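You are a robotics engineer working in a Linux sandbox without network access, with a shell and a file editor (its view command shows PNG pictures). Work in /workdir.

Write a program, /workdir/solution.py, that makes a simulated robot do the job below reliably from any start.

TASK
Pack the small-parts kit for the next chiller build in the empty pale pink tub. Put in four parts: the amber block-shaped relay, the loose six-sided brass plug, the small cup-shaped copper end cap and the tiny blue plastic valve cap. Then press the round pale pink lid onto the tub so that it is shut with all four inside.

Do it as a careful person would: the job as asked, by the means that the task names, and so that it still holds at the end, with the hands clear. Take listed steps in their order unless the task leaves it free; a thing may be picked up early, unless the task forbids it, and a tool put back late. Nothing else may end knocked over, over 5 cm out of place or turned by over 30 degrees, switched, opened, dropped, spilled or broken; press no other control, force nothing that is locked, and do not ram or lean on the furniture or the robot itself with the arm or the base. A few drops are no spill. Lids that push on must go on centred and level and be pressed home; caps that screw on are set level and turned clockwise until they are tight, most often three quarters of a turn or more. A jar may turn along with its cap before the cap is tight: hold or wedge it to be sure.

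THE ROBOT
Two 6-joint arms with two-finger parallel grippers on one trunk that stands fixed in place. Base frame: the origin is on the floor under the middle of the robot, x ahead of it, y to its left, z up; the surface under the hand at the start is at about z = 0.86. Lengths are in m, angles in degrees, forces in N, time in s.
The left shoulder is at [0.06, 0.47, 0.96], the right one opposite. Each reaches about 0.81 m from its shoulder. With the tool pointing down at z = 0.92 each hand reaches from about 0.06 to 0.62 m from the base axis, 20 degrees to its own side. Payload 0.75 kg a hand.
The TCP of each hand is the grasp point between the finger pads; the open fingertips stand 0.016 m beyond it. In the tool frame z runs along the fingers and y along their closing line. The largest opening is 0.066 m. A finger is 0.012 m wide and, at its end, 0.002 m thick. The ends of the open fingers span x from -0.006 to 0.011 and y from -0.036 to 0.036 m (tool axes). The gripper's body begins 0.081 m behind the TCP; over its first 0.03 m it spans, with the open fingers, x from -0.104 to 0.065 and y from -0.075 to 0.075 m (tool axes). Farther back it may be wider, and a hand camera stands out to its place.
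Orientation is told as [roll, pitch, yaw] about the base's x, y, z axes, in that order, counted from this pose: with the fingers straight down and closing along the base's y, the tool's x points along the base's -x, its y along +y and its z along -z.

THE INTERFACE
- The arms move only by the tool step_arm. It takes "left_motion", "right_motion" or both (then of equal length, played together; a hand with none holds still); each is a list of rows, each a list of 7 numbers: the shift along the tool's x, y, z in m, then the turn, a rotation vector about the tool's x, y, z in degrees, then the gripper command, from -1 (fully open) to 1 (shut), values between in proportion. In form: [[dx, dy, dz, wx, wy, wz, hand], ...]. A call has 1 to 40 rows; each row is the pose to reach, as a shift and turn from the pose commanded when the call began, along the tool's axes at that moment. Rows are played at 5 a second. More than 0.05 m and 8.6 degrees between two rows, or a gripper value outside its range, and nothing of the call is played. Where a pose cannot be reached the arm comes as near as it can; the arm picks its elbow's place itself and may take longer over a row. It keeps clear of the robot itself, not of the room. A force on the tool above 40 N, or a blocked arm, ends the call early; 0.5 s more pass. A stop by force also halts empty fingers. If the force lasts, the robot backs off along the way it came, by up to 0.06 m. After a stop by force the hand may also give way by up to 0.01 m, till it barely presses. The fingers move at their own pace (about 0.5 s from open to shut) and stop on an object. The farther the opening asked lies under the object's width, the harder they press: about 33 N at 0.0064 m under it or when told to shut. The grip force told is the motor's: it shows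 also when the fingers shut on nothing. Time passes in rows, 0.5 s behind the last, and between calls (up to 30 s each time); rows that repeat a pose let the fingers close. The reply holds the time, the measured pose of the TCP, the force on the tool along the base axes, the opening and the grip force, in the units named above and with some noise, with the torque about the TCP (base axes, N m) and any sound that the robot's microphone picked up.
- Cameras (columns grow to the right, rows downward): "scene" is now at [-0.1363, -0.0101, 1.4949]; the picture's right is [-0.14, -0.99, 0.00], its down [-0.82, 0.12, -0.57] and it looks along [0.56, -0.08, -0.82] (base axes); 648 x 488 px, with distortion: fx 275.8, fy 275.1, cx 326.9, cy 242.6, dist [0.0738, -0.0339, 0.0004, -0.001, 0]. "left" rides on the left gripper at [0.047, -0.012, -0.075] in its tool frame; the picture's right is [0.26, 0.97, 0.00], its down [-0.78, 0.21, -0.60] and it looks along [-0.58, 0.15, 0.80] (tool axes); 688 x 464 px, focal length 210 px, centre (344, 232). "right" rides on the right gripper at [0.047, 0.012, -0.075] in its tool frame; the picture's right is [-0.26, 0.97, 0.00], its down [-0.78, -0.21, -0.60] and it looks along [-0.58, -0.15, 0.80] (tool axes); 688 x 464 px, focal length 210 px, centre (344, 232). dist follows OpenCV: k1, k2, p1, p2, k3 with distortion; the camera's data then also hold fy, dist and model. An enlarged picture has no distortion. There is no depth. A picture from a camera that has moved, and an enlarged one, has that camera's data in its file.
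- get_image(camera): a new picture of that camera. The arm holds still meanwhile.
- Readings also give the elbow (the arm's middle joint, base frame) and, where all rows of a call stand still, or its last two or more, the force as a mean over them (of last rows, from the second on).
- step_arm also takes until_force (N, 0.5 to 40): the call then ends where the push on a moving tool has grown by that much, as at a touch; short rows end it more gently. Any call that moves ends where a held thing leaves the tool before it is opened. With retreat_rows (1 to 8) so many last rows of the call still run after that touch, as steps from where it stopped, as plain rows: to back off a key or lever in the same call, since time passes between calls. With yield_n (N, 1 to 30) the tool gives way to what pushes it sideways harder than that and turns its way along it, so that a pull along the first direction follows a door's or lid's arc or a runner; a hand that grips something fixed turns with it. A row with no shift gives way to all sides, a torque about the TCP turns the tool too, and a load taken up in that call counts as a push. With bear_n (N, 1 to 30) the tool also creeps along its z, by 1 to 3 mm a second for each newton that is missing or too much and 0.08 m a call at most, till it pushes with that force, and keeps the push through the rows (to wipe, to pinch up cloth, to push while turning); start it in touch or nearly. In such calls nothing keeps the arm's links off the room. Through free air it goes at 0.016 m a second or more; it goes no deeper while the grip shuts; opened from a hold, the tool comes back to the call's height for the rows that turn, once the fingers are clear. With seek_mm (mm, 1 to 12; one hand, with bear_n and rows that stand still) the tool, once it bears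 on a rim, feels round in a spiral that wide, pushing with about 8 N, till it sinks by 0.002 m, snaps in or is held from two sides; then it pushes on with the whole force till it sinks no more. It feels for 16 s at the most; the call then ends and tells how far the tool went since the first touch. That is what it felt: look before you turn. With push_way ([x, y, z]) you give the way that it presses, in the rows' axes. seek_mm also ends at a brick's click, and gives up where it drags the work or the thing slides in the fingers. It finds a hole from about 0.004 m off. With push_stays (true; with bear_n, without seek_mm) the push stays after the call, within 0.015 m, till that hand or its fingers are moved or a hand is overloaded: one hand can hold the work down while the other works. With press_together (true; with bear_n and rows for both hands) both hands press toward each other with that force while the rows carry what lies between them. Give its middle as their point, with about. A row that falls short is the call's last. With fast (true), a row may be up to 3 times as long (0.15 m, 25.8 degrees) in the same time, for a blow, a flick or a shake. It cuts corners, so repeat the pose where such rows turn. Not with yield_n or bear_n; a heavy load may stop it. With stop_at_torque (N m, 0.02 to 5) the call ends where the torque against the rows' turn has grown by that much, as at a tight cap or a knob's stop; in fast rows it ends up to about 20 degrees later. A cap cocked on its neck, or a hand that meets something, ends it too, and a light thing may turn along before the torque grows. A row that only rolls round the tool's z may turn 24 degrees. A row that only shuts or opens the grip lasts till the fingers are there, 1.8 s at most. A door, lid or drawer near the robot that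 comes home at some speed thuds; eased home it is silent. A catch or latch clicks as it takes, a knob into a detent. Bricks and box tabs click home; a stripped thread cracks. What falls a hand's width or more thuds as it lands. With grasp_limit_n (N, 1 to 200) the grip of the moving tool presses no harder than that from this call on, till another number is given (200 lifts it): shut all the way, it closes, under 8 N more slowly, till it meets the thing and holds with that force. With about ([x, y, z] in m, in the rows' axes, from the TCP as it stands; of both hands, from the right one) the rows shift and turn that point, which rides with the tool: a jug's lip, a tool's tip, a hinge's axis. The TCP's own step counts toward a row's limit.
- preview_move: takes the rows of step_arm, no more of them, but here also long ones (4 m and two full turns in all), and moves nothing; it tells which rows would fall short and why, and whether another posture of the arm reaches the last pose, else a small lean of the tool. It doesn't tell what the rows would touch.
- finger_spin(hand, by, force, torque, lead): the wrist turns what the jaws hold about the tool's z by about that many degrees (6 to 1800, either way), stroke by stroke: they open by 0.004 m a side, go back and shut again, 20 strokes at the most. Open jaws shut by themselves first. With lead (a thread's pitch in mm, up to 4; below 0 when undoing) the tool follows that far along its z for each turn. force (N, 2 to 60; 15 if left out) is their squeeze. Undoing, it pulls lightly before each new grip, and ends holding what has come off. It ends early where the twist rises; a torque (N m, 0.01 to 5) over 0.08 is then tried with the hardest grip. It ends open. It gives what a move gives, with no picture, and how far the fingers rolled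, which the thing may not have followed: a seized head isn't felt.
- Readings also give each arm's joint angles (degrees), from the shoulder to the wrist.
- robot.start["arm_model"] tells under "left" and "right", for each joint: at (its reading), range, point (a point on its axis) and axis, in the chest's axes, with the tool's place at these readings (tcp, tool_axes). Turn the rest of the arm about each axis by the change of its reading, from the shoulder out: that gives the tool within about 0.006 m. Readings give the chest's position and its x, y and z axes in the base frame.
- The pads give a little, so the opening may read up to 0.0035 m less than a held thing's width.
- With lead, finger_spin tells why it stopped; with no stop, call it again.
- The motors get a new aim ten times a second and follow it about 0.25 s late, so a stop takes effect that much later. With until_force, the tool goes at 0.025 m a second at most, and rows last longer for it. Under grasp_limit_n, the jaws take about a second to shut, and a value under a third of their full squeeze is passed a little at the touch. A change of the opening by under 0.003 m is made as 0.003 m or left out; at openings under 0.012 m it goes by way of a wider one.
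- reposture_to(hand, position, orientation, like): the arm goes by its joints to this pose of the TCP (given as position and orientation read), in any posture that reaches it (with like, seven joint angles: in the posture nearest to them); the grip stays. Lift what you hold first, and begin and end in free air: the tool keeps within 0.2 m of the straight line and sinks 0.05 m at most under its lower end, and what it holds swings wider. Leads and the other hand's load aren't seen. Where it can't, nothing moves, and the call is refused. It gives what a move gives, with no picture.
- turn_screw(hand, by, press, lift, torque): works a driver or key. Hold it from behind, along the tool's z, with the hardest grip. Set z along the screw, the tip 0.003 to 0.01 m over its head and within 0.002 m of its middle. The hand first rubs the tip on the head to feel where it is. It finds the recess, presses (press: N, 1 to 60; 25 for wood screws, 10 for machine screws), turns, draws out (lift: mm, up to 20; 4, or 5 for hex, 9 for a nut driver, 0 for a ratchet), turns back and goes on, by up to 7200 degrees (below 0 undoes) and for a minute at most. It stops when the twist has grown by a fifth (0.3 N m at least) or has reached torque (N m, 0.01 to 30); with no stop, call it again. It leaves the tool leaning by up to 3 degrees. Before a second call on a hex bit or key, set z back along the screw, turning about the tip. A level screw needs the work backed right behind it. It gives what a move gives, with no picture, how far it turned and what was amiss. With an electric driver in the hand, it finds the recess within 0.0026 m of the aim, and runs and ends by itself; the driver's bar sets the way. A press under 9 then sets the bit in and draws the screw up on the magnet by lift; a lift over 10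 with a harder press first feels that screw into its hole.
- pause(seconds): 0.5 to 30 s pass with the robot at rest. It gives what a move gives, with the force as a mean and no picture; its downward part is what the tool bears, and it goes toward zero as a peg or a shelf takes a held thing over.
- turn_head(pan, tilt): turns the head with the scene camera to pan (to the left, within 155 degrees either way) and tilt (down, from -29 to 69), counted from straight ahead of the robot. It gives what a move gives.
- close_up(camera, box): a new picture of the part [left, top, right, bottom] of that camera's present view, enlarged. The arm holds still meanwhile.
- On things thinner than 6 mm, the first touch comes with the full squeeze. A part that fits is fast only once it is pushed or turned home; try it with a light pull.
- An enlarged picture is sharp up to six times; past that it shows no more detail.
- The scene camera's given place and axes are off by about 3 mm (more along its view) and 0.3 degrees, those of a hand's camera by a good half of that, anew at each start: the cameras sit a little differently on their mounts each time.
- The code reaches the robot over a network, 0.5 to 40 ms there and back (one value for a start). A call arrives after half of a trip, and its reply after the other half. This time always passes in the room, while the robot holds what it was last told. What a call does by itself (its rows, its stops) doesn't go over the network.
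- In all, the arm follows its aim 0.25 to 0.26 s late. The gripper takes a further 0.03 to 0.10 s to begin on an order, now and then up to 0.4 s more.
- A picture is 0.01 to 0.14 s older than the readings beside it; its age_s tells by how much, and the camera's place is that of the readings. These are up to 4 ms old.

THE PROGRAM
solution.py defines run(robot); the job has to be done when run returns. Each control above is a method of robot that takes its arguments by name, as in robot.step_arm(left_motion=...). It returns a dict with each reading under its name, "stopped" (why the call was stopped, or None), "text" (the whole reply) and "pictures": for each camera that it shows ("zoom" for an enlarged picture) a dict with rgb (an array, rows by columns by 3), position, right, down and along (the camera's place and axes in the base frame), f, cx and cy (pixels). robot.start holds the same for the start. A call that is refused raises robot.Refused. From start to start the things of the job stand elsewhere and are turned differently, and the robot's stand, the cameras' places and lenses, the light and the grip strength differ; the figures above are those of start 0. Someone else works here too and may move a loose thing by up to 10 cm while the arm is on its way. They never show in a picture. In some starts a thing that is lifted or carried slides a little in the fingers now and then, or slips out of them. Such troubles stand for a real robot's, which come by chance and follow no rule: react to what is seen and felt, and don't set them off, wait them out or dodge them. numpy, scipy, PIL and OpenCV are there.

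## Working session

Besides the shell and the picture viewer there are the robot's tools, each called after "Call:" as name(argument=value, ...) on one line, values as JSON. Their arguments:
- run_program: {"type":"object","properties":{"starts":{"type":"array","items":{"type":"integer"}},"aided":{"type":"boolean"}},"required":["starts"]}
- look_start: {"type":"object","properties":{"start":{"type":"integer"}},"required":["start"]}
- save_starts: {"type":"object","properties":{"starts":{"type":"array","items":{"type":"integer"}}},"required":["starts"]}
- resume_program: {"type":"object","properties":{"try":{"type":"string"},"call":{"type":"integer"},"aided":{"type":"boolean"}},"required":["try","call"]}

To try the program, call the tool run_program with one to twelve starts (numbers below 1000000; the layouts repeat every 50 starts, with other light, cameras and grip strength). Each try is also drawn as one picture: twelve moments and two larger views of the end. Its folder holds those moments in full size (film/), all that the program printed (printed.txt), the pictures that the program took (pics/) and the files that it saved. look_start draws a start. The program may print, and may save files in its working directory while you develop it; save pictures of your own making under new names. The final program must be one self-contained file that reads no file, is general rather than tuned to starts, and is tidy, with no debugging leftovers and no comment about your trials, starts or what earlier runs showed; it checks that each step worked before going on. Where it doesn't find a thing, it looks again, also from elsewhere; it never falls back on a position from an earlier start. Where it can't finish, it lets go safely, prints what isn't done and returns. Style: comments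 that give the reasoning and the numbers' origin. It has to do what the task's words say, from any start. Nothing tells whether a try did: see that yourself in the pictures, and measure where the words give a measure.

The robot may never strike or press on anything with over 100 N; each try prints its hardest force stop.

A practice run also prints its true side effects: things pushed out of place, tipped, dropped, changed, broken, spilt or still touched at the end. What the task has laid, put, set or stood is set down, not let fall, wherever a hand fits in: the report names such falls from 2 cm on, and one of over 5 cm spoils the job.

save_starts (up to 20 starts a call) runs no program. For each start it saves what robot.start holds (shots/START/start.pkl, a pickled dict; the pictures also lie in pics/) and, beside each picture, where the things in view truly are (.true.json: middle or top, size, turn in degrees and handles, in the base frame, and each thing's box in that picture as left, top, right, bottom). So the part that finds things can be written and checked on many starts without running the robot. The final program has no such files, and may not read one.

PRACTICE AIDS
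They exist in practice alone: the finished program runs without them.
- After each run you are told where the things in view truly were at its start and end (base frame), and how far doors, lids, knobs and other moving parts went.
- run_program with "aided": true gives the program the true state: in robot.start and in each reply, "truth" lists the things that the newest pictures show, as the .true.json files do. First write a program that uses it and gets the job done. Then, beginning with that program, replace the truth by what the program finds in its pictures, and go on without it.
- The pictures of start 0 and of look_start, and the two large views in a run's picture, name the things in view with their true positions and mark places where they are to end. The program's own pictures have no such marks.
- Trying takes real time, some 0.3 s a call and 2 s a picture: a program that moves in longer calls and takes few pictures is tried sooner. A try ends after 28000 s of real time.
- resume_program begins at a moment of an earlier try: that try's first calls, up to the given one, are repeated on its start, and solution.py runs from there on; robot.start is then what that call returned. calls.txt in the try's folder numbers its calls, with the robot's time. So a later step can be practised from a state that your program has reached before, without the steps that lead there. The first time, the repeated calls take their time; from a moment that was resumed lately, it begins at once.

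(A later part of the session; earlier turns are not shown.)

```bash
cd /workdir; ls; wc -l src/*; cat runs/017_start1/printed.txt | head -300
```

```text
build.sh
chk.py
col.py
dev.py
dump.py
e1.py
e2.py
e3.py
e4.py
e5.py
e6.py
e7.py
e8.py
kin.py
lay.py
lib0.py
lib1.py
mont.py
ov.py
pics
plot.py
reg.py
runs
sheet.py
shots
solution.py
src
start0
stiff.py
t_cal.py
t_find.py
t_off.py
t_plan.py
t_reg.py
t_rel.py
t_time.py
tab.py
v
  244 src/a_core.py
  247 src/b_see.py
  197 src/c_plan.py
  484 src/d_job.py
   45 src/z_dev.py
 1217 total
 14     6s seen     tub 0.97 [563.7  71.7 907. ]    | true [566.  70. 907.] tilt 0 yaw -75.0
 14     6s seen     lid 0.98 [ 468.9 -197.2  866. ]    | true [ 470. -200.  866.] tilt 0 yaw -90.0
 14     6s seen     relay 0.89 [616.7 -69.7 884.2] yaw 155   | true [617. -72. 882.] tilt 0 yaw -23.0
 14     6s seen     brass plug 0.89 [359.6 210.6 871. ]    | true [361. 210. 871.] tilt 0 yaw -22.0
 14     6s seen     copper end cap 0.99 [486.1 193.  871.5]    | true [488. 192. 871.] tilt 0 yaw 20.0
 14     6s seen     blue valve cap 0.90 [333.8  40.6 870. ]    | true [335.  39. 870.] tilt 0 yaw 102.0
 16    13s sight    left [-0.7 -1.2 -1.5 -0.5 -0.5  3.8] 24/30
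 18    16s sight    right [ 1.3  4.5 -2.1 -1.1 -0.7 -0.2] 63/74
 20    18s move_tub left [594.7 110.9 950. ] h-38 t30 to [350. -80. 860.] 0.012
 22    23s sight    left [-0.4 -0.5  0.7 -0.4 -0.3  3.8] 27/36
 22    23s seen     tub 0.59 [566.1  72.  907. ]    | true [566.  70. 907.] tilt 0 yaw -75.0
 24    25s sight    left [-1.8 -0.5  2.2 -0.7 -0.1  4.2] 33/43
 24    25s seen     tub 0.39 [564.7  72.1 907. ]    | true [566.  70. 907.] tilt 0 yaw -75.0
 25    27s arrived  left [595.7 111.3 950. ] h-38 t30 miss [ 1.2  0.  -1.9]
 26    30s shut     left tub width 0.0037
 36    50s sight    right [-3.6  6.5  0.1 -1.5 -1.   0.3] 29/41
 36    50s seen     relay 0.83 [614.5 -68.4 884.2] yaw 157   | true [617. -72. 882.] tilt 0 yaw -23.0
 39    55s sight    right [-1.9  5.4  2.  -0.2 -0.8 -0.5] 30/39
 39    55s seen     relay 0.85 [616.2 -69.1 884.2] yaw -25   | true [617. -72. 882.] tilt 0 yaw -23.0
 40    57s arrived  right [611.9 -70.4 902.8] h17 t40 miss [-2.  -0.9 -6.1]
 45    65s shut     right relay width 0.0422
 46    67s set_down right [ 535.3 -281.2  905.4] h18 t40
 50    73s sight    right [ 0.6  5.3  2.3  0.9 -0.2 -1.8] 51/73
 52    77s arrived  right [ 535.3 -281.2  903.4] h18 t40 miss [-0.  -1.2  0.9]
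 59    91s sight    right [-0.5  7.2 -0.9 -1.2 -1.1 -0.2] 35/70
 59    91s seen     relay 0.59 [ 537.8 -280.8  884.2] yaw 156   | true [ 538. -284.  882.] tilt 0 yaw -23.0
 62    95s sight    right [ 0.2  7.  -0.5 -0.9 -0.9 -0.1] 30/56
 62    95s seen     relay 0.64 [ 537.7 -280.2  884.2] yaw -23   | true [ 538. -284.  882.] tilt 0 yaw -23.0
 63    98s arrived  right [ 527.5 -275.6  902.9] h156 t-10 miss [ 0.7  0.2 -1.3]
 64   100s shut     right relay width 0.0272
   [call 65 step_arm stopped: stopped in row 6 (right hand): the held thing left the tool; the commanded pose is now the measured one]
Trying again: stopped in row 6 (right hand): the held thing left the tool; the commanded pose is now the measured one
 71   113s missing  relay
 80   113s weak     relay 0.33 [ 536.8 -228.2  876.2] yaw 72 (0, 90)  | true [ 540. -236.  874.] tilt 90 yaw -6.0
 82   118s sight    left [-3.  -1.3 -1.3 -0.  -1.1  3.6] 60/67
 84   120s sight    left [-3.5 -1.1 -1.3 -0.  -1.3  3.7] 47/50
 84   120s weak     relay 0.51 [ 540.9 -234.5  873.2] yaw -3 (90, 0)  | true [ 540. -236.  874.] tilt 90 yaw -6.0
 86   124s sight    left [-3.2 -0.6 -1.6 -0.  -1.4  3.8] 29/48
 89   130s sight    right [ 0.1  2.8 -2.9 -0.6 -1.2 -0.3] 27/40
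 89   130s weak     relay 0.54 [ 538.7 -231.   873.2] yaw -6 (90, 0)  | true [ 540. -236.  874.] tilt 90 yaw -6.0
 91   133s sight    right [ 0.8  3.8 -2.1 -0.7 -0.9 -0.5] 29/36
 93   136s sight    right [ 0.3  5.9 -0.5 -1.4 -0.7 -0.3] 19/40
 93   136s weak     relay 0.51 [ 540.8 -230.3  873.2] yaw -4 (90, 0)  | true [ 540. -236.  874.] tilt 90 yaw -6.0
 95   143s sight    right [-0.4  6.8 -0.8 -0.8 -0.7 -0.3] 68/77
 95   143s colours  {'yellow': 0, 'orange': 0, 'blue': 0}
Trying again: the relay is nowhere to be seen
 97   149s missing  relay
106   149s weak     relay 0.33 [ 536.8 -228.2  876.2] yaw 90 (0, 90)  | true [ 540. -236.  874.] tilt 90 yaw -6.0
108   154s sight    left [-3.5 -1.  -1.5  0.  -1.2  3.7] 83/90
110   156s sight    left [-4.3 -1.5 -1.3  0.2 -1.3  3.7] 48/49
110   156s weak     relay 0.55 [ 541.6 -235.9  873.2] yaw -0 (90, 0)  | true [ 540. -236.  874.] tilt 90 yaw -6.0
112   160s sight    left [-3.6 -1.3 -0.8  0.3 -1.2  3.7] 36/52
115   166s sight    right [-1.1  3.  -3.3 -1.  -1.5 -0.4] 26/37
115   166s weak     relay 0.55 [ 539.6 -231.9  873.2] yaw -5 (90, 0)  | true [ 540. -236.  874.] tilt 90 yaw -6.0
117   169s sight    right [-0.1  3.6 -2.3 -1.  -1.  -0.4] 33/39
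119   172s sight    right [ 0.1  4.7 -0.5 -1.1 -0.9 -0.4] 23/45
119   172s weak     relay 0.57 [ 540.4 -230.7  873.2] yaw -5 (90, 0)  | true [ 540. -236.  874.] tilt 90 yaw -6.0
121   179s sight    right [ 0.   7.1 -0.5 -0.8 -0.7 -0.3] 64/78
121   179s colours  {'yellow': 0, 'orange': 0, 'blue': 0}
Trying again: the relay is nowhere to be seen
123   184s missing  relay
132   184s weak     relay 0.33 [ 536.8 -228.2  876.2] yaw 72 (0, 90)  | true [ 540. -236.  874.] tilt 90 yaw -6.0
134   189s sight    left [-4.1 -1.4 -1.7  0.3 -1.3  3.7] 64/74
136   192s sight    left [-4.1 -1.4 -1.5  0.2 -1.3  3.7] 51/53
136   192s weak     relay 0.46 [ 542.2 -236.3  873.2] yaw 2 (90, 0)  | true [ 540. -236.  874.] tilt 90 yaw -6.0
138   195s sight    left [-4.2 -0.6 -1.8  0.1 -1.5  3.6] 40/54
141   202s sight    right [-0.5  1.  -3.3 -0.4 -1.7 -0.3] 25/37
141   202s weak     relay 0.48 [ 538.2 -231.1  873.2] yaw -5 (90, 0)  | true [ 540. -236.  874.] tilt 90 yaw -6.0
143   204s sight    right [ 4.6  2.2 -0.8  0.6 -0.7 -0. ] 32/41
145   208s sight    right [ 1.8  3.1 -0.5 -0.7 -0.8 -0.2] 25/46
145   208s weak     relay 0.56 [ 541.3 -231.1  873.2] yaw -7 (90, 0)  | true [ 540. -236.  874.] tilt 90 yaw -6.0
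147   215s sight    right [-0.8  7.2 -0.9 -1.  -0.7 -0.3] 64/76
147   215s colours  {'yellow': 0, 'orange': 0, 'blue': 0}
Trying again: the relay is nowhere to be seen
149   220s missing  relay
158   220s weak     relay 0.33 [ 536.8 -228.2  876.2] yaw 72 (0, 90)  | true [ 540. -236.  874.] tilt 90 yaw -6.0
160   225s sight    left [-3.9 -1.2 -1.8  0.1 -1.3  3.7] 82/85
162   227s sight    left [-3.8 -1.5 -1.2  0.1 -1.2  3.7] 49/50
164   231s sight    left [-3.5 -0.4 -2.  -0.1 -1.5  3.8] 34/54
167   237s sight    right [-0.1  1.9 -3.3 -0.5 -1.5 -0.5] 27/39
167   237s weak     relay 0.48 [ 538.6 -230.9  873.2] yaw -5 (90, 0)  | true [ 540. -236.  874.] tilt 90 yaw -6.0
169   240s sight    right [ 0.4  4.6 -2.1 -1.  -0.7 -0.3] 29/35
171   243s sight    right [ 0.9  6.3 -0.7 -1.3 -0.5 -0.2] 30/49
171   243s weak     relay 0.54 [ 536.6 -231.9  884.2] yaw 85   | true [ 540. -236.  874.] tilt 90 yaw -6.0
173   250s sight    right [-0.3  7.1 -0.8 -0.8 -0.8 -0.3] 66/80
173   250s colours  {'yellow': 0, 'orange': 0, 'blue': 0}
Trying again: the relay is nowhere to be seen
175   256s missing  relay
184   256s weak     relay 0.33 [ 536.8 -228.2  876.2] yaw 90 (0, 90)  | true [ 540. -236.  874.] tilt 90 yaw -6.0
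186   260s sight    left [-3.4 -0.8 -1.7 -0.1 -1.3  3.6] 72/78
188   263s sight    left [-2.8 -0.9 -1.  -0.3 -1.3  3.7] 55/58
188   263s weak     relay 0.39 [ 541.3 -235.5  873.2] yaw 1 (90, 0)  | true [ 540. -236.  874.] tilt 90 yaw -6.0
190   266s sight    left [-3.3 -0.6 -2.2 -0.1 -1.4  3.6] 29/45
193   273s sight    right [-0.3  3.9 -3.2 -1.1 -1.2 -0.6] 23/40
193   273s weak     relay 0.53 [ 539.9 -230.9  873.2] yaw -5 (90, 0)  | true [ 540. -236.  874.] tilt 90 yaw -6.0
195   275s sight    right [ 0.8  4.9 -2.3 -0.9 -0.6 -0.4] 32/37
197   279s sight    right [-1.7  4.6 -0.8 -1.2 -1.3 -0.4] 29/50
197   279s weak     relay 0.55 [ 539.  -229.4  876.2] yaw 72 (0, 90)  | true [ 540. -236.  874.] tilt 90 yaw -6.0
199   286s sight    right [-0.7  7.3 -1.3 -1.  -0.7 -0.3] 68/78
199   286s colours  {'yellow': 0, 'orange': 0, 'blue': 0}
Trying again: the relay is nowhere to be seen
cpu 37
```

```bash
cd /workdir; cat src/a_core.py
```

```text
from collections import namedtuple
from itertools import product

import cv2
import numpy as np
from scipy.optimize import least_squares
from scipy.spatial.transform import Rotation

BENCH = 0.86
UP = np.array([0.0, 0.0, 1.0])
JAW = 0.066


class GiveUp(Exception):
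    """The job can't go on; the text says what is not done."""


class Mishap(Exception):
    """A step went wrong and may be tried again."""


def turn(axes, angles):
    return Rotation.from_euler(axes, angles, degrees=True).as_matrix()


def spin(vector):
    return Rotation.from_rotvec(vector, degrees=True).as_matrix()


def spin_of(matrix):
    return Rotation.from_matrix(matrix).as_rotvec(degrees=True)


def compass(angle):
    """Level unit vector, counted from the base's x to the left."""
    return np.array([np.cos(np.radians(angle)), np.sin(np.radians(angle)), 0.0])


def bearing(vector):
    return np.degrees(np.arctan2(vector[1], vector[0]))


def at(point, z):
    return np.array([point[0], point[1], z])


def apart(a, b):
    """Level distance between two points."""
    return np.hypot(a[0] - b[0], a[1] - b[1])


class Pose:
    """Place p and axes R (columns) of a tool or camera."""

    def __init__(self, p, R):
        self.p, self.R = np.array(p, float), R

    def shifted(self, by):
        return Pose(self.p + by, self.R)

    def at_height(self, z):
        return Pose(at(self.p, z), self.R)

    def backed(self, by):
        return self.shifted(-by * self.R[:, 2])

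    def place(self, points):
        return np.asarray(points) @ self.R.T + self.p

    def local(self, points):
        return (np.asarray(points) - self.p) @ self.R


def leaning(heading, tilt, roll=0.0):
    """Tool axes with the fingers leaning by tilt from straight down toward heading."""
    return turn("ZYZ", [heading, 180.0 - tilt, roll])


class Arm:
    UPPER, FORE, HAND = 0.3058, 0.300, 0.200
    STIFFNESS = np.array([3.0, 4.6, 5.0, 0.9, 2.6, 0.7])

    def __init__(self, side):
        self.side = side
        self.sign = 1 if side == "left" else -1
        self.shoulder = np.array([0.06, 0.47 * self.sign, 0.96])
        self.read = self.aim = None
        self.width = self.opening = JAW
        self.error = np.zeros(6)
        self.learnt = np.zeros((2, 6))
        self.force = np.zeros(3)

    @property
    def pose(self):
        return self.corrected(self.read, self.error)

    def corrected(self, pose, error):
        return Pose(pose.p + error[:3] / 1000, self.forward(self.joints(pose) + np.r_[0, 0, 0, error[3:]]).R)

    def as_read(self, pose):
        read = self.corrected(pose, -self.error)
        return Pose(read.p, pose.R @ self.corrected(read, self.error).R.T @ read.R)

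    def heading(self, point):
        return bearing(point - self.shoulder)

    def stretch(self, pose):
        return np.linalg.norm(pose.p - self.HAND * pose.R[:, 2] - self.shoulder)

    def strain(self, pose):
        pose = self.as_read(pose)
        q, stretch = self.joints(pose), self.stretch(pose)
        if stretch > 0.592 or q[1] > 67 or abs(q[3]) > 100 or not 14 < q[4] < 121 or abs(q[5]) > 166:
            return np.inf
        return 20 * max(stretch - 0.57, 0)

    def swing(self, pose):
        return abs(self.joints(self.as_read(pose)) - self.joints(self.read))[3:].max()

    def within_reach(self, pose):
        wrist = self.as_read(pose).backed(self.HAND).p - self.shoulder
        excess = np.hypot(*wrist[:2]) - np.sqrt(0.585 ** 2 - wrist[2] ** 2)
        return pose.shifted(-max(excess, 0) * compass(bearing(wrist)))

    def joints(self, pose):
        wrist = pose.p - self.HAND * pose.R[:, 2] - self.shoulder
        a, b = self.UPPER, self.FORE
        d = min(np.linalg.norm(wrist), a + b - 0.002)
        elbow = np.degrees(np.arccos((d * d - a * a - b * b) / (2 * a * b)))
        lift = np.degrees(np.arctan2(np.hypot(*wrist[:2]), wrist[2])
                          - np.arccos((d * d + a * a - b * b) / (2 * a * d)))
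        waist = bearing(wrist)
        rest = turn("ZY", [waist, lift + elbow]).T @ pose.R
        return np.r_[waist, lift, elbow, Rotation.from_matrix(rest).as_euler("ZYZ", degrees=True)]

    def forward(self, q):
        upper, fore = turn("ZY", q[:2]), turn("ZY", [q[0], q[1] + q[2]])
        R = fore @ turn("ZYZ", q[3:])
        return Pose(self.shoulder + self.UPPER * upper[:, 2] + self.FORE * fore[:, 2] + self.HAND * R[:, 2], R)

    def lags(self, q):
        out = self.UPPER * np.sin(np.radians(q[1])) + self.FORE * np.sin(np.radians(q[1] + q[2]))
        return np.array([[-0.12, -0.3 - 5.0 * out, -0.65, -0.15, -0.45, -0.15],
                         [0.12, 0.0, 0.0, 0.15, 0.15, 0.15]]) + self.learnt

    def aim_for(self, q, way):
        back, forth = self.lags(q)
        lead = (back * (1 - way) + forth * (1 + way)) / 2
        if self.force.any():
            levers = np.array([self.forward(q + d).p - self.forward(q).p for d in 0.01 * np.eye(6)]) / np.radians(0.01)
            lead += levers @ self.force / self.STIFFNESS
        return self.forward(q + lead)

    def plan(self, goal, steps, relax):
        start, goal = self.read, self.as_read(goal)
        q0, q1 = self.joints(start), self.joints(goal)
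        aims, q, self.way = [], q0, np.zeros(6)
        for t in np.arange(1, steps + 1) / steps:
            before = q
            q = self.joints(Pose(start.p + t * (goal.p - start.p), self.forward(q0 + t * (q1 - q0)).R))
            self.way = np.where(abs(q - before) > 0.03, np.sign(q - before), self.way)
            if not aims:
                aims.append(self.aim_for(before, self.way))
            aims.append(self.aim_for(q, self.way))
        self.wanted = q
        return aims + [aims[-1]] + [self.aim_for(q, 0 * self.way)] * relax

    def learn(self):
        miss = np.clip(self.wanted - self.joints(self.read), -1, 1)
        self.learnt += 0.6 * miss * np.array([self.way <= 0, self.way >= 0])
        self.learnt = np.clip(self.learnt, -1.2, 1.2)


class Rig:
    def __init__(self, robot):
        self.robot = robot
        self.left, self.right = self.arms = Arm("left"), Arm("right")
        self.heard = ""
        self.note(robot.start)
        for arm in self.arms:
            self.resync(arm)

    def note(self, reply):
        if "left_position" in reply:
            self.reply = reply
            self.heard += str(reply.get("heard", ""))
            for arm in self.arms:
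                R = turn("xyz", reply[arm.side + "_orientation"]) @ leaning(0, 0)
                arm.read = Pose(reply[arm.side + "_position"], R)
                arm.width = reply[arm.side + "_width"]
        return reply

    def resync(self, arm):
        reply, arm.aim = self.reply, arm.read
        self.note(self.robot.reposture_to(
            hand=arm.side, position=reply[arm.side + "_position"],
            orientation=reply[arm.side + "_orientation"], like=reply[arm.side + "_joint angles"]))

    def play(self, aims, **options):
        rows = {arm: [] for arm in aims}
        last = {arm: arm.aim for arm in aims}
        for k in range(len(next(iter(aims.values())))):
            legs = {arm: (aims[arm][k].p - last[arm].p, spin_of(aims[arm][k].R @ last[arm].R.T)) for arm in aims}
            parts = 1 + int(max(max(np.linalg.norm(d) / 0.048, np.linalg.norm(w) / 8.3) for d, w in legs.values()))
            for arm, (d, w) in legs.items():
                rows[arm] += [Pose(last[arm].p + d * t, spin(w * t) @ last[arm].R) for t in np.arange(1, parts + 1) / parts]
                last[arm] = aims[arm][k]
        count = len(rows[arm])
        for first in range(0, count, 40):
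            motion = {}
            for arm in aims:
                grip = 1 - 2 * arm.opening / JAW
                batch = rows[arm][first:first + 40]
                motion[arm.side + "_motion"] = [
                    [*map(float, arm.aim.local(pose.p)), *map(float, spin_of(arm.aim.R.T @ pose.R)), float(grip)]
                    for pose in batch]
                arm.aim = batch[-1]
            stopped = self.note(self.robot.step_arm(**motion, **options))["stopped"]
            if stopped:
                for arm in aims:
                    self.resync(arm)
                raise Mishap(stopped)

    def move(self, goals, step=0.03, learn=True, relax=True, **options):
        steps = 1
        for arm, goal in goals.items():
            way = max(np.linalg.norm(goal.p - arm.pose.p), arm.swing(goal) / 230)
            steps = max(steps, int(np.ceil(way / step)))
        self.play({arm: arm.plan(goal, steps, relax) for arm, goal in goals.items()}, **options)
        if learn:
            for arm in goals:
                arm.learn()

    def settle(self, goals, within=0.0015, step=0.02):
        for _ in range(4):
            goals = {arm: goal for arm, goal in goals.items()
                     if np.linalg.norm(goal.p - arm.pose.p) > within
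                     or np.linalg.norm(spin_of(goal.R @ arm.pose.R.T)) > 1.5}
            if goals:
                self.move(goals, step)

    def jaws(self, arm, opening, **options):
        arm.opening = opening
        self.play({arm: [arm.aim] * 4}, **options)
```

```bash
cd /workdir; cat src/b_see.py
```

```text
def ring(radius, z, count=32):
    return np.array([at(radius * compass(a), z) for a in np.arange(count) * 360 / count])


def oblong(x, y, z):
    corners = [(x - 0.002, y), (x, y - 0.002)]
    return np.array([[i * a, j * b, z] for a, b in corners for i in (1, -1) for j in (1, -1)])


AROUND = ring(1, 0, 48)[:, :2]


class Thing:
    def __init__(self, name, colour, layers, hold=None, rests=((0, 0),)):
        self.name, self.colour, self.hold, self.rests = name, colour, hold, rests
        self.shape = np.vstack(layers)
        self.round, self.big = len(layers[0]) > 8, np.ptp(self.shape, axis=0).max() > 0.04
        self.sure = 0.4 if colour == "pink" else 0.6
        self.pose, self.rest = None, rests[0]

    def resting(self, x, y, yaw=0.0, rest=(0, 0), on=BENCH):
        R = turn("xyz", [*rest, yaw])
        return Pose([x, y, on - min((self.shape @ R[2]).min(), 0)], R)

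    @property
    def points(self):
        return self.pose.place(self.shape)

    @property
    def middle(self):
        return (self.points.min(0) + self.points.max(0)) / 2

    @property
    def top(self):
        return self.points[:, 2].max()

    def width(self, toward):
        return np.ptp(self.points @ compass(toward))

    def gaps(self, points):
        sideways = points[..., :2] @ AROUND[::2].T - (self.points[:, :2] @ AROUND[::2].T).max(0)
        return np.maximum(sideways.max(-1), points[..., 2] - self.top)


TUB_RADIUS, TUB_FOOT, TUB_HEIGHT, LID_RADIUS, LID_HEIGHT = 0.053, 0.048, 0.094, 0.056, 0.012
RIM, FLOOR, SEAT = BENCH + TUB_HEIGHT, BENCH + 0.004, BENCH + TUB_HEIGHT - 0.0075
BORE, TAPER = 0.0495, (TUB_RADIUS - TUB_FOOT) / TUB_HEIGHT


def things_of_the_job():
    ways = ((0, 0), (90, 0), (180, 0))
    return (
        Thing("tub", "pink", [ring(TUB_FOOT, 0, 72), ring(TUB_RADIUS, TUB_HEIGHT, 72)]),
        Thing("lid", "pink", [ring(LID_RADIUS, 0, 72), ring(LID_RADIUS, LID_HEIGHT, 72)]),
        Thing("shut tub", "pink", [ring(TUB_FOOT, 0, 72), ring(LID_RADIUS, SEAT - BENCH, 72),
                                   ring(LID_RADIUS, SEAT - BENCH + LID_HEIGHT, 72)]),
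        Thing("relay", "yellow", [oblong(0.0162, 0.0132, 0.004), oblong(0.0160, 0.0130, 0.041),
                                  oblong(0.0140, 0.0110, 0.0445)], 0.011, ways + ((0, 90),)),
        Thing("brass plug", "yellow", [ring(0.0129, 0.001), ring(0.0129, 0.0075), ring(0.0086, 0.021)], 0.003, ways),
        Thing("copper end cap", "orange", [ring(0.0106, 0.001), ring(0.0118, 0.022)], 0.008, ways[:2]),
        Thing("blue valve cap", "blue", [ring(0.010, 0.001), ring(0.010, 0.011), ring(0.0086, 0.019)], 0.006, ways))


Sighting = namedtuple("Sighting", "score pose rest")


class Picture:
    def __init__(self, shot):
        self.rgb, self.f = shot["rgb"], shot["f"]
        self.centre = np.array([shot["cx"], shot["cy"]]) - 0.5
        self.eye = Pose(shot["position"], np.column_stack([shot["right"], shot["down"], shot["along"]]))
        red, green, blue = cv2.split(np.log(cv2.GaussianBlur(self.rgb.astype(np.float32), (0, 0), 1.0) + 8))
        a, b = red - green, green - blue
        pale = (green > np.percentile(green, 80) - 0.5) & (abs(a) < 0.25) & (abs(b) < 0.25)
        bench = pale & (abs(a - b - np.percentile((a - b)[pale], 25)) < 0.04)
        a, b, self.light = (c - np.median(c[bench]) for c in (a, b, green))
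        hue, depth = np.degrees(np.arctan2(b, a)) % 360, np.hypot(a, b)
        self.bare = (abs(self.light) < 0.5) & (abs(a - b) < 0.05) & (depth < 0.1)
        self.masks = {"yellow": (depth > 0.17) & (hue > 55) & (hue < 100) & (self.light > -1.2),
                      "orange": (depth > 0.22) & (hue > 15) & (hue < 58),
                      "blue": (depth > 0.28) & (hue > 215) & (hue < 262),
                      "pink": (a - b > 0.065) & (hue > 265) & (depth < 0.35) & (self.light > -1.2),
                      "dark": (self.light < -0.9) & (depth < 0.3)}
        for colour, mask in self.masks.items():
            side = 9 if colour == "dark" else 3
            self.masks[colour] = cv2.morphologyEx(mask.astype(np.uint8), cv2.MORPH_OPEN, np.ones((side, side)))

    def pixels(self, points, eye=None):
        local = (eye or self.eye).local(points)
        return self.centre + self.f * local[..., :2] / np.maximum(local[..., 2:], 1e-3)

    def pixel_index(self, points):
        return np.clip(self.pixels(points), 0, np.array(self.light.shape[::-1]) - 1).round().astype(int).T

    def spot(self, pixel, z):
        ray = self.eye.R @ np.append((pixel - self.centre) / self.f, 1)
        return self.eye.p + ray * (z - self.eye.p[2]) / min(ray[2], -1e-3)

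    def pixel_size(self, point):
        return max(self.eye.local(point)[2], 0.02) / self.f

    def spans(self, points):
        return (self.pixels(points) @ AROUND.T).max(0)

    def silhouette(self, points, grown):
        hull = cv2.convexHull(np.clip(self.pixels(points), -3000, 3000).round().astype(np.int32))
        mask = cv2.fillConvexPoly(np.zeros(self.light.shape, np.uint8), hull, 1)
        return cv2.polylines(mask, [hull], True, 1, 1 + int(2 * grown / self.pixel_size(points.mean(0))))

    def hides(self, front, thing):
        u, v = self.pixel_index(thing.middle)
        return self.silhouette(front.points, 0.015)[v, u]

    def outlines(self, mask, thing, on):
        blobs = [blob[:, 0] for blob in cv2.findContours(mask, cv2.RETR_EXTERNAL, cv2.CHAIN_APPROX_NONE)[0]
                 if len(blob) > 15]
        for blob in blobs:
            yield blob
            span = 0.9 * np.ptp(thing.shape, axis=0).max() / self.pixel_size(self.spot(blob.mean(0), on))
            pieces = [other for other in blobs if np.linalg.norm(other.mean(0) - blob.mean(0)) < span]
            if len(pieces) > 1 and len(blob) == max(map(len, pieces)):
                yield np.vstack(pieces)

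    def find(self, thing, rests, near=None, within=0.0, on=BENCH, behind=None):
        mask, hidden = self.masks[thing.colour], np.pad(self.masks["dark"][1:-1, 1:-1], 1, constant_values=1)
        if thing.colour != "pink" and on == BENCH:
            hidden |= cv2.erode(self.masks["pink"], np.ones((3, 3)))
        if thing.colour != "blue":
            hidden |= self.masks["blue"]
        if behind is not None:
            cover = self.silhouette(behind, 0.003)
            mask, hidden = mask & ~cover, hidden | cover
        hidden = cv2.dilate(hidden, np.ones((9, 9)))
        best, level = Sighting(0.0, None, None), on + thing.shape[:, 2].max() / 2
        for outline in self.outlines(mask, thing, on):
            middle = (outline.min(0) + outline.max(0)) / 2
            guess = self.spot(middle, level)
            if not (0.15 < guess[0] < 0.8 and abs(guess[1]) < 0.5):
                continue
            if near is not None and apart(guess, near) > within + np.ptp(thing.shape[:, 0]):
                continue
            touch = outline[(outline @ AROUND.T).argmax(0)]
            reach, free = (touch * AROUND).sum(1) + 0.4, hidden[touch[:, 1], touch[:, 0]] == 0
            spans = self.spans(thing.resting(*guess[:2], on=on).place(thing.shape))
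            if not 0.5 < reach.mean() / spans.mean() < 1.8:
                continue
            guesses = [guess]
            if thing.colour == "pink" and abs(reach.mean() / spans.mean() - 1) > 0.08:
                guesses += [self.spot(middle + (reach[k] - spans[k]) * AROUND[k], level) for k in range(0, 48, 8)]
            for rest in rests:
                yaws = [0] if thing.round and rest[0] != 90 else range(0, 360 if thing.round else 180, 60)
                for start in [[*guess[:2], yaw] for guess in guesses for yaw in yaws]:
                    score, pose = self.fit(thing, rest, on, start, reach, free)
                    score -= 0.15 * (rest != rests[0])
                    if score > best.score and (near is None or apart(pose.place(thing.shape).mean(0), near) < within):
                        best = Sighting(score, pose, rest)
        return best

    def fit(self, thing, rest, on, v, reach, free):
        size = self.pixel_size(at(v, on + thing.shape[:, 2].max() / 2))
        slack = 0.0004 + 0.7 * size

        def gaps(v):
            gap = (self.spans(thing.resting(*v, rest, on).place(thing.shape)) - reach) * size / slack
            return np.where(free, gap, np.minimum(gap, 0))

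        for scale in (3, 1):
            v = least_squares(gaps, v, loss="cauchy", f_scale=scale, x_scale=[1, 1, 3000], max_nfev=20).x
        gap = gaps(v)
        return np.mean(free / (1 + gap ** 4)) - np.mean(gap > 2), thing.resting(*v, rest, on)


class BenchMap:
    CELL, CORNER, SHAPE = 0.0006, np.array([0.15, -0.45, BENCH]), (1000, 1500)

    def __init__(self, pictures):
        cells = np.dstack([*np.indices(self.SHAPE), np.zeros(self.SHAPE)]).astype(np.float32)
        self.points = self.CORNER + self.CELL * cells
        layers = [self.specks(picture, picture.eye, self.points) for picture in pictures]
        self.known = sum(known for _, known in layers)
        self.marks = sum(marks for marks, _ in layers) / np.maximum(self.known, 1)
        self.eye = pictures[0].eye.p
        self.bare = cv2.morphologyEx((self.known > 0).astype(np.uint8), cv2.MORPH_CLOSE, np.ones((21, 21)))

    def cells(self, points):
        cells = np.clip((points - self.CORNER)[..., :2] / self.CELL, 0, np.array(self.SHAPE) - 1).astype(np.int32)
        return cells[..., 0], cells[..., 1]

    def beyond(self, points):
        """Where the scene camera's lines of sight through these points meet the bench."""
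        return self.eye + (points - self.eye) * (BENCH - self.eye[2]) / (points[..., 2:] - self.eye[2])

    def leave_out(self, things):
        for thing in things:
            hull = cv2.convexHull(np.column_stack(self.cells(self.beyond(thing.points))[::-1]))
            cv2.polylines(cv2.fillConvexPoly(self.bare, hull, 1), [hull], True, 1, 30)
        self.room = self.CELL * cv2.distanceTransform(self.bare, cv2.DIST_L2, 3)

    def gaps(self, points):
        gaps = np.maximum(self.room[self.cells(points)], self.room[self.cells(self.beyond(points))])
        return np.where(points[..., 0] > 0.29, gaps, 1.0)

    @staticmethod
    def specks(picture, eye, points):
        u, v = cv2.split(picture.pixels(points, eye).astype(np.float32))
        light = cv2.remap(picture.light, u, v, cv2.INTER_LINEAR)
        bare = cv2.remap(picture.bare.astype(np.float32), u, v, cv2.INTER_LINEAR)
        known = cv2.erode((cv2.blur(bare, (5, 5)) > 0.6).astype(np.uint8), np.ones((11, 11))).astype(np.float32)
        fine, broad = (cv2.GaussianBlur(light * known, (0, 0), s) / (cv2.GaussianBlur(known, (0, 0), s) + 1e-6)
                       for s in (1.7, 5))
        return np.clip(fine - broad, -0.03, 0.03) * known, known

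    def place(self, picture, eye, before):
        start, half = eye(before), 25
        middle = ((start.p + 0.08 * start.R[:, 2] - self.CORNER) / self.CELL).astype(int)
        window = tuple(slice(max(c - 400, 0), max(c + 400, 200)) for c in middle[:2])
        points, marks = self.points[window], self.marks[window]
        v = before
        for search in (55, 14, 6):
            seen, known = self.specks(picture, eye(v), points)
            known *= (self.known[window] > 0) & (np.linalg.norm(points - start.p, axis=2) < 0.32)
            share, edge = cv2.blur(known, (2 * half, 2 * half)), half + search
            starts, spots = [], []
            for i in range(edge, known.shape[0] - edge, half):
                for j in range(edge, known.shape[1] - edge, half):
                    if share[i, j] > 0.75:
                        match = cv2.matchTemplate(marks[i - edge:i + edge, j - edge:j + edge],
                                                  seen[i - half:i + half, j - half:j + half], cv2.TM_CCOEFF_NORMED)
                        _, score, _, (dj, di) = cv2.minMaxLoc(match)
                        if score > 0.45:
                            starts.append(points[i, j])
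                            spots.append(points[i + di - search, j + dj - search])
            if len(spots) < 10:
                return None
            pixels = picture.pixels(np.array(starts), eye(v))

            def misses(w):
                return np.r_[(picture.pixels(np.array(spots), eye(w)) - pixels).ravel(), (w - before) / 2]

            for scale in (10, 4, 1) if search > 20 else (1,):
                fit = least_squares(misses, v, loss="cauchy", f_scale=scale)
                v = fit.x
        agree = np.linalg.norm(fit.fun[:-6].reshape(-1, 2), axis=1) < 1.5
        self.dev = (v, len(agree), agree.sum(), np.sqrt(np.diag(np.linalg.inv(fit.jac.T @ fit.jac))))
        return v if agree.sum() >= max(12, 0.35 * len(agree)) else None
```

```bash
cd /workdir; cat src/c_plan.py
```

```text
FINGER = np.array([(-0.068, -0.022, 0.022, 0.027), (-0.045, -0.026, 0.026, 0.025),
                   (-0.032, -0.021, 0.024, 0.023), (0.017, -0.004, 0.009, 0.003)])
PAD = np.array([0.0025, 0.0, 0.010])
TRAVEL, NEAR, CARRY = 1.02, 0.04, RIM + 0.018
LID_TILT, LID_REACH, LID_OPENING, TIP_DROP = 28, 0.058, 0.055, 0.019
HOME = np.array([0.32, 0.0, BENCH])


def fingers(opening):
    points = []
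    for z in np.linspace(FINGER[0, 0], FINGER[-1, 0], 18):
        low, high, thick = (np.interp(z, FINGER[:, 0], FINGER[:, k]) for k in (1, 2, 3))
        points += product((low, high), (opening / 2 + thick, -opening / 2 - thick), [z])
    return np.array(points)


def plate(low, high, half, z):
    xs, ys = (np.linspace(a, b, int((b - a) / 0.007) + 2) for a, b in ((low, high), (-half, half)))
    return np.array(list(product(xs, ys, [z])))


BODY = np.vstack([plate(-0.02, 0.02, 0.075, -0.075), plate(0.033, 0.061, 0.026, -0.06),
                  plate(0.058, 0.065, 0.026, -0.085), plate(-0.104, -0.02, 0.025, -0.085),
                  plate(0.04, 0.045, 0.045, -0.15)])


def tilt_of(pose):
    return -np.degrees(np.arcsin(pose.R[2, 0]))


def hover(arm, pose):
    return arm.within_reach(pose.at_height(max(TRAVEL, pose.p[2])))


def grid(xs, ys, cell):
    return [np.array([x, y, BENCH]) for x, y in product(*(np.arange(a, b + cell / 2, cell) for a, b in (xs, ys)))]


def clasp(arms, lid, half=LID_REACH):
    """Poses of both hands with the lid, whose underside has the given pose, between their fingertips."""
    return {arm: Pose(lid.place([0, arm.sign * half, TIP_DROP + 0.002]), lid.R @ leaning(-90 * arm.sign, LID_TILT))
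            for arm in arms}


def level(point, z):
    return Pose(at(point, z), np.eye(3))


class Planner:
    def __init__(self, arms, bench, tub, lid, parts):
        self.arms, self.bench, self.tub, self.lid, self.parts = arms, bench, tub, lid, parts
        self.filled = np.zeros((0, 3))
        self.troubles, self.chance = 0, np.random.default_rng(0)

    def whim(self):
        return self.chance.uniform(0, 0.3 * min(self.troubles, 4))

    def loose(self, *but):
        return [thing for thing in (self.tub, self.lid, *self.parts) if thing.pose and thing not in but]

    def gaps(self, points, *but):
        return np.min([self.bench.gaps(points)] + [thing.gaps(points) for thing in self.loose(*but)], axis=0)

    def room(self, arm, pose, opening, *but):
        near = pose.backed(NEAR)
        path = np.vstack([np.linspace(pose.p, near.p, 3), np.linspace(near.p, hover(arm, near).p, 4)[1:]])
        cloud = np.vstack([fingers(opening), BODY[::2]]) @ pose.R.T + path[:, None]
        cloud = cloud[cloud[..., 2] < RIM + 0.015]
        return self.gaps(cloud, *but).min() if cloud[:, 2].min() > BENCH + 0.001 else 0.0

    def grip(self, arm, part, *but):
        pad = at(part.middle, part.top - part.hold if part.rest == (0, 0) else BENCH + 0.014)
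        yaw = bearing((part.pose.R @ turn("xyz", [*part.rest, 0]).T)[:, 0])
        ways = []
        for heading, tilt in product(yaw + np.arange(0, 360, 10), range(-30, 60, 10)):
            R, width = leaning(heading, tilt), part.width(heading + 90)
            pose = Pose(pad + 0.007 * (part.big and width < 0.029) * compass(heading) - R @ PAD, R)
            cost = (arm.strain(pose) + arm.strain(hover(arm, pose.backed(NEAR))) + 0.03 * abs(tilt + (10 if part.big else 20))
                    + 200 * width + 0.002 * arm.swing(pose) + self.whim())
            if cost < np.inf and width < 0.039:
                ways.append((cost, pose, width + 0.022))
        best = (np.inf, None, None)
        for cost, pose, opening in sorted(ways, key=lambda way: way[0]):
            if cost < best[0]:
                room = self.room(arm, pose, opening, part, *but)
                cost += 200 * max(0.018 - room, 0) if room > 0.005 else np.inf
                if cost < best[0]:
                    best = (cost, pose, opening)
        return best[1:]

    def stopover(self, arm, part, grip):
        for spot in sorted(grid((0.28, 0.58), (-0.34, 0.34), 0.02), key=lambda spot: apart(spot, part.middle)):
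            if apart(spot, arm.shoulder) < 0.53 and self.gaps(spot, part) > 0.05:
                for R in (turn("z", swing) for swing in (0, 30, -30, 60, -60)):
                    pose = Pose(spot + R @ (grip.p - at(part.middle, BENCH - 0.001)), R @ grip.R)
                    if arm.strain(pose) < np.inf and self.room(arm, pose, 0.055, part) > 0.012:
                        return pose
        raise Mishap(f"there is no room to set the {part.name} down")

    def way_in(self, arm, part, grip, opening):
        held, centre = grip.local(part.points), at(self.tub.middle, RIM)
        depths = np.arange(0.0, 0.08, 0.002)
        best = (np.inf, None, None)
        for tilt, offset in product(range(-25, 15, 5), (-0.003, 0.0, 0.003)):
            R = leaning(0, tilt)
            path = offset * R[:, 0] + depths[:, None] * R[:, 2]
            inner, outer = (points @ R.T + path[:, None] for points in (np.vstack([fingers(opening), held]), BODY))
            radius, height = np.linalg.norm(inner[..., :2], axis=-1), inner[..., 2]
            wall = np.hypot(np.maximum(height, 0), np.maximum(BORE + TAPER * np.minimum(height, 0) - radius, 0))
            rim = np.hypot(np.maximum(outer[..., 2], 0), np.linalg.norm(outer[..., :2], axis=-1) - BORE - 0.002)
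            fall = RIM - FLOOR + height.min(1)
            k = np.sum(np.minimum.accumulate((wall.min(1) > 0.0025) & (rim.min(1) > 0.006) & (fall > 0.002))) - 1
            if k < 0 or fall[k] > 0.035:
                continue
            back = (held @ R[2]).min() / R[2, 2] + 0.012 + depths[k]
            for frame in (Pose(centre, turn("z", heading)) for heading in range(0, 360, 15)):
                pose = Pose(frame.place(path[k]), frame.R @ R)
                aside = at(pose.place(held.mean(0)) - centre, 0)
                crowd = np.exp(-np.sum((self.filled - aside) ** 2, axis=1) / 0.018 ** 2).sum()
                cost = (arm.strain(pose) + arm.strain(pose.backed(back)) + 0.001 * arm.swing(pose) + self.whim()
                        + 100 * max(fall[k], 0.008) + 0.01 * crowd + 0.03 * part.big * abs(tilt - tilt_of(grip))
                        + (100 if part.big else 30) * (aside[0] / 2 - np.linalg.norm(aside)))
                if cost < best[0]:
                    best = (cost, pose, back)
                    self.dev = (bearing(pose.R[:, 1]) - 90, tilt, offset, fall[k], crowd / 1000, *aside[:2])
        return best[1:]

    def pinch(self, spot, lift):
        shift, best = spot - self.tub.pose.p, (np.inf, None, None)
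        for arm, swing, tilt, side in product(self.arms, range(-60, 61, 30), range(0, 50, 10), (90, -90)):
            heading = arm.heading(self.tub.middle) + swing
            pose = Pose(at(self.tub.middle + 0.05 * compass(heading + side), RIM - 0.004), leaning(heading, tilt))
            poses = [pose.shifted(by + up * UP) for by in (0, shift) for up in (0, lift)]
            cost = sum(map(arm.strain, poses)) + 0.02 * abs(tilt - 10) + 0.005 * abs(swing) + self.whim()
            if cost < best[0]:
                best = (cost, arm, pose)
        return best[1:]

    def shift_of_tub(self, ready):
        stands, now = [], self.tub.pose
        for spot in grid((0.26, 0.5), (-0.2, 0.2), 0.01):
            room = min(self.gaps(spot, self.tub), self.bench.room[self.bench.cells(spot)] + 0.02) - TUB_RADIUS
            if room > 0.025:
                path = np.linspace(now.p, spot, 15)
                tops = [thing.top for thing in self.loose(self.tub) if thing.gaps(path).min() < TUB_RADIUS + 0.008]
                lift = max(tops + [BENCH]) - BENCH + 0.012
                stands.append((apart(spot, HOME) + 3 * max(0.06 - room, 0) + 3 * lift, spot, lift))
        for _, spot, lift in sorted(stands, key=lambda stand: stand[0]):
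            self.tub.pose = level(spot, BENCH)
            fits = ready(0.025)
            self.tub.pose = now
            if fits:
                arm, pose = self.pinch(spot, lift)
                if arm:
                    return arm, pose, spot, lift
        raise Mishap("there is no place in reach for the tub")

    def serves(self, arm, margin=0.0):
        return apart(self.tub.middle, arm.shoulder) < 0.57 - margin

    def next_part(self):
        for part in self.loose(self.tub, self.lid):
            for arm in sorted(self.arms, key=lambda arm: max(apart(part.middle, arm.shoulder), 0.5)
                              - 0.07 * self.serves(arm)):
                if self.grip(arm, part, self.tub)[0]:
                    return arm, part
        raise Mishap("no hand can get at the parts that are left")

    def both_reach(self, point, margin):
        far = point + margin * compass(np.copysign(45, point[1]))
        return all(arm.strain(pose) < np.inf for arm, pose in clasp(self.arms, level(far, CARRY)).items())

    def can_clasp(self, spot, margin):
        hands = clasp(self.arms, level(spot, BENCH + 0.002), LID_REACH + 0.02)
        return self.both_reach(spot, margin) and all(
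            self.room(arm, pose, LID_OPENING, self.lid) > 0.004 + margin / 2 for arm, pose in hands.items())

    def push_of_lid(self):
        start = self.lid.pose.p
        spots = [spot for spot in grid((0.3, 0.48), (-0.1, 0.1), 0.015) if self.can_clasp(spot, 0.015)]
        spots.sort(key=lambda spot: apart(spot, start) + abs(spot[0] - start[0]) + abs(spot[1]) / 2 + self.whim() / 10)
        nearer = min(self.arms, key=lambda arm: apart(start, arm.shoulder))
        if spots and apart(start, nearer.shoulder) > 0.53:
            spots += [start - 0.07 * compass(nearer.heading(start) + swing) for swing in (0, 30, -30)]
        for (flip, tilt), spot, arm in product(((0, LID_TILT), (0, 10), (180, 10), (180, 25)), spots, self.arms):
            way = bearing(spot - start)
            behind = start - (LID_REACH + 0.02) * compass(way) + (TIP_DROP + 0.002) * UP
            first = Pose(behind, leaning(way + flip, tilt))
            length = apart(spot, start) + 0.02
            path = [first.shifted(along * compass(way)) for along in np.linspace(0, length, 6)]
            if (max(map(arm.strain, path)) < np.inf
                    and self.gaps(np.linspace(start, spot, 12), self.lid).min() > LID_RADIUS + 0.004
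                    and all(self.room(arm, pose, LID_OPENING, self.lid) > 0.004 for pose in path)):
                return arm, first, length * compass(way)
        return None
```

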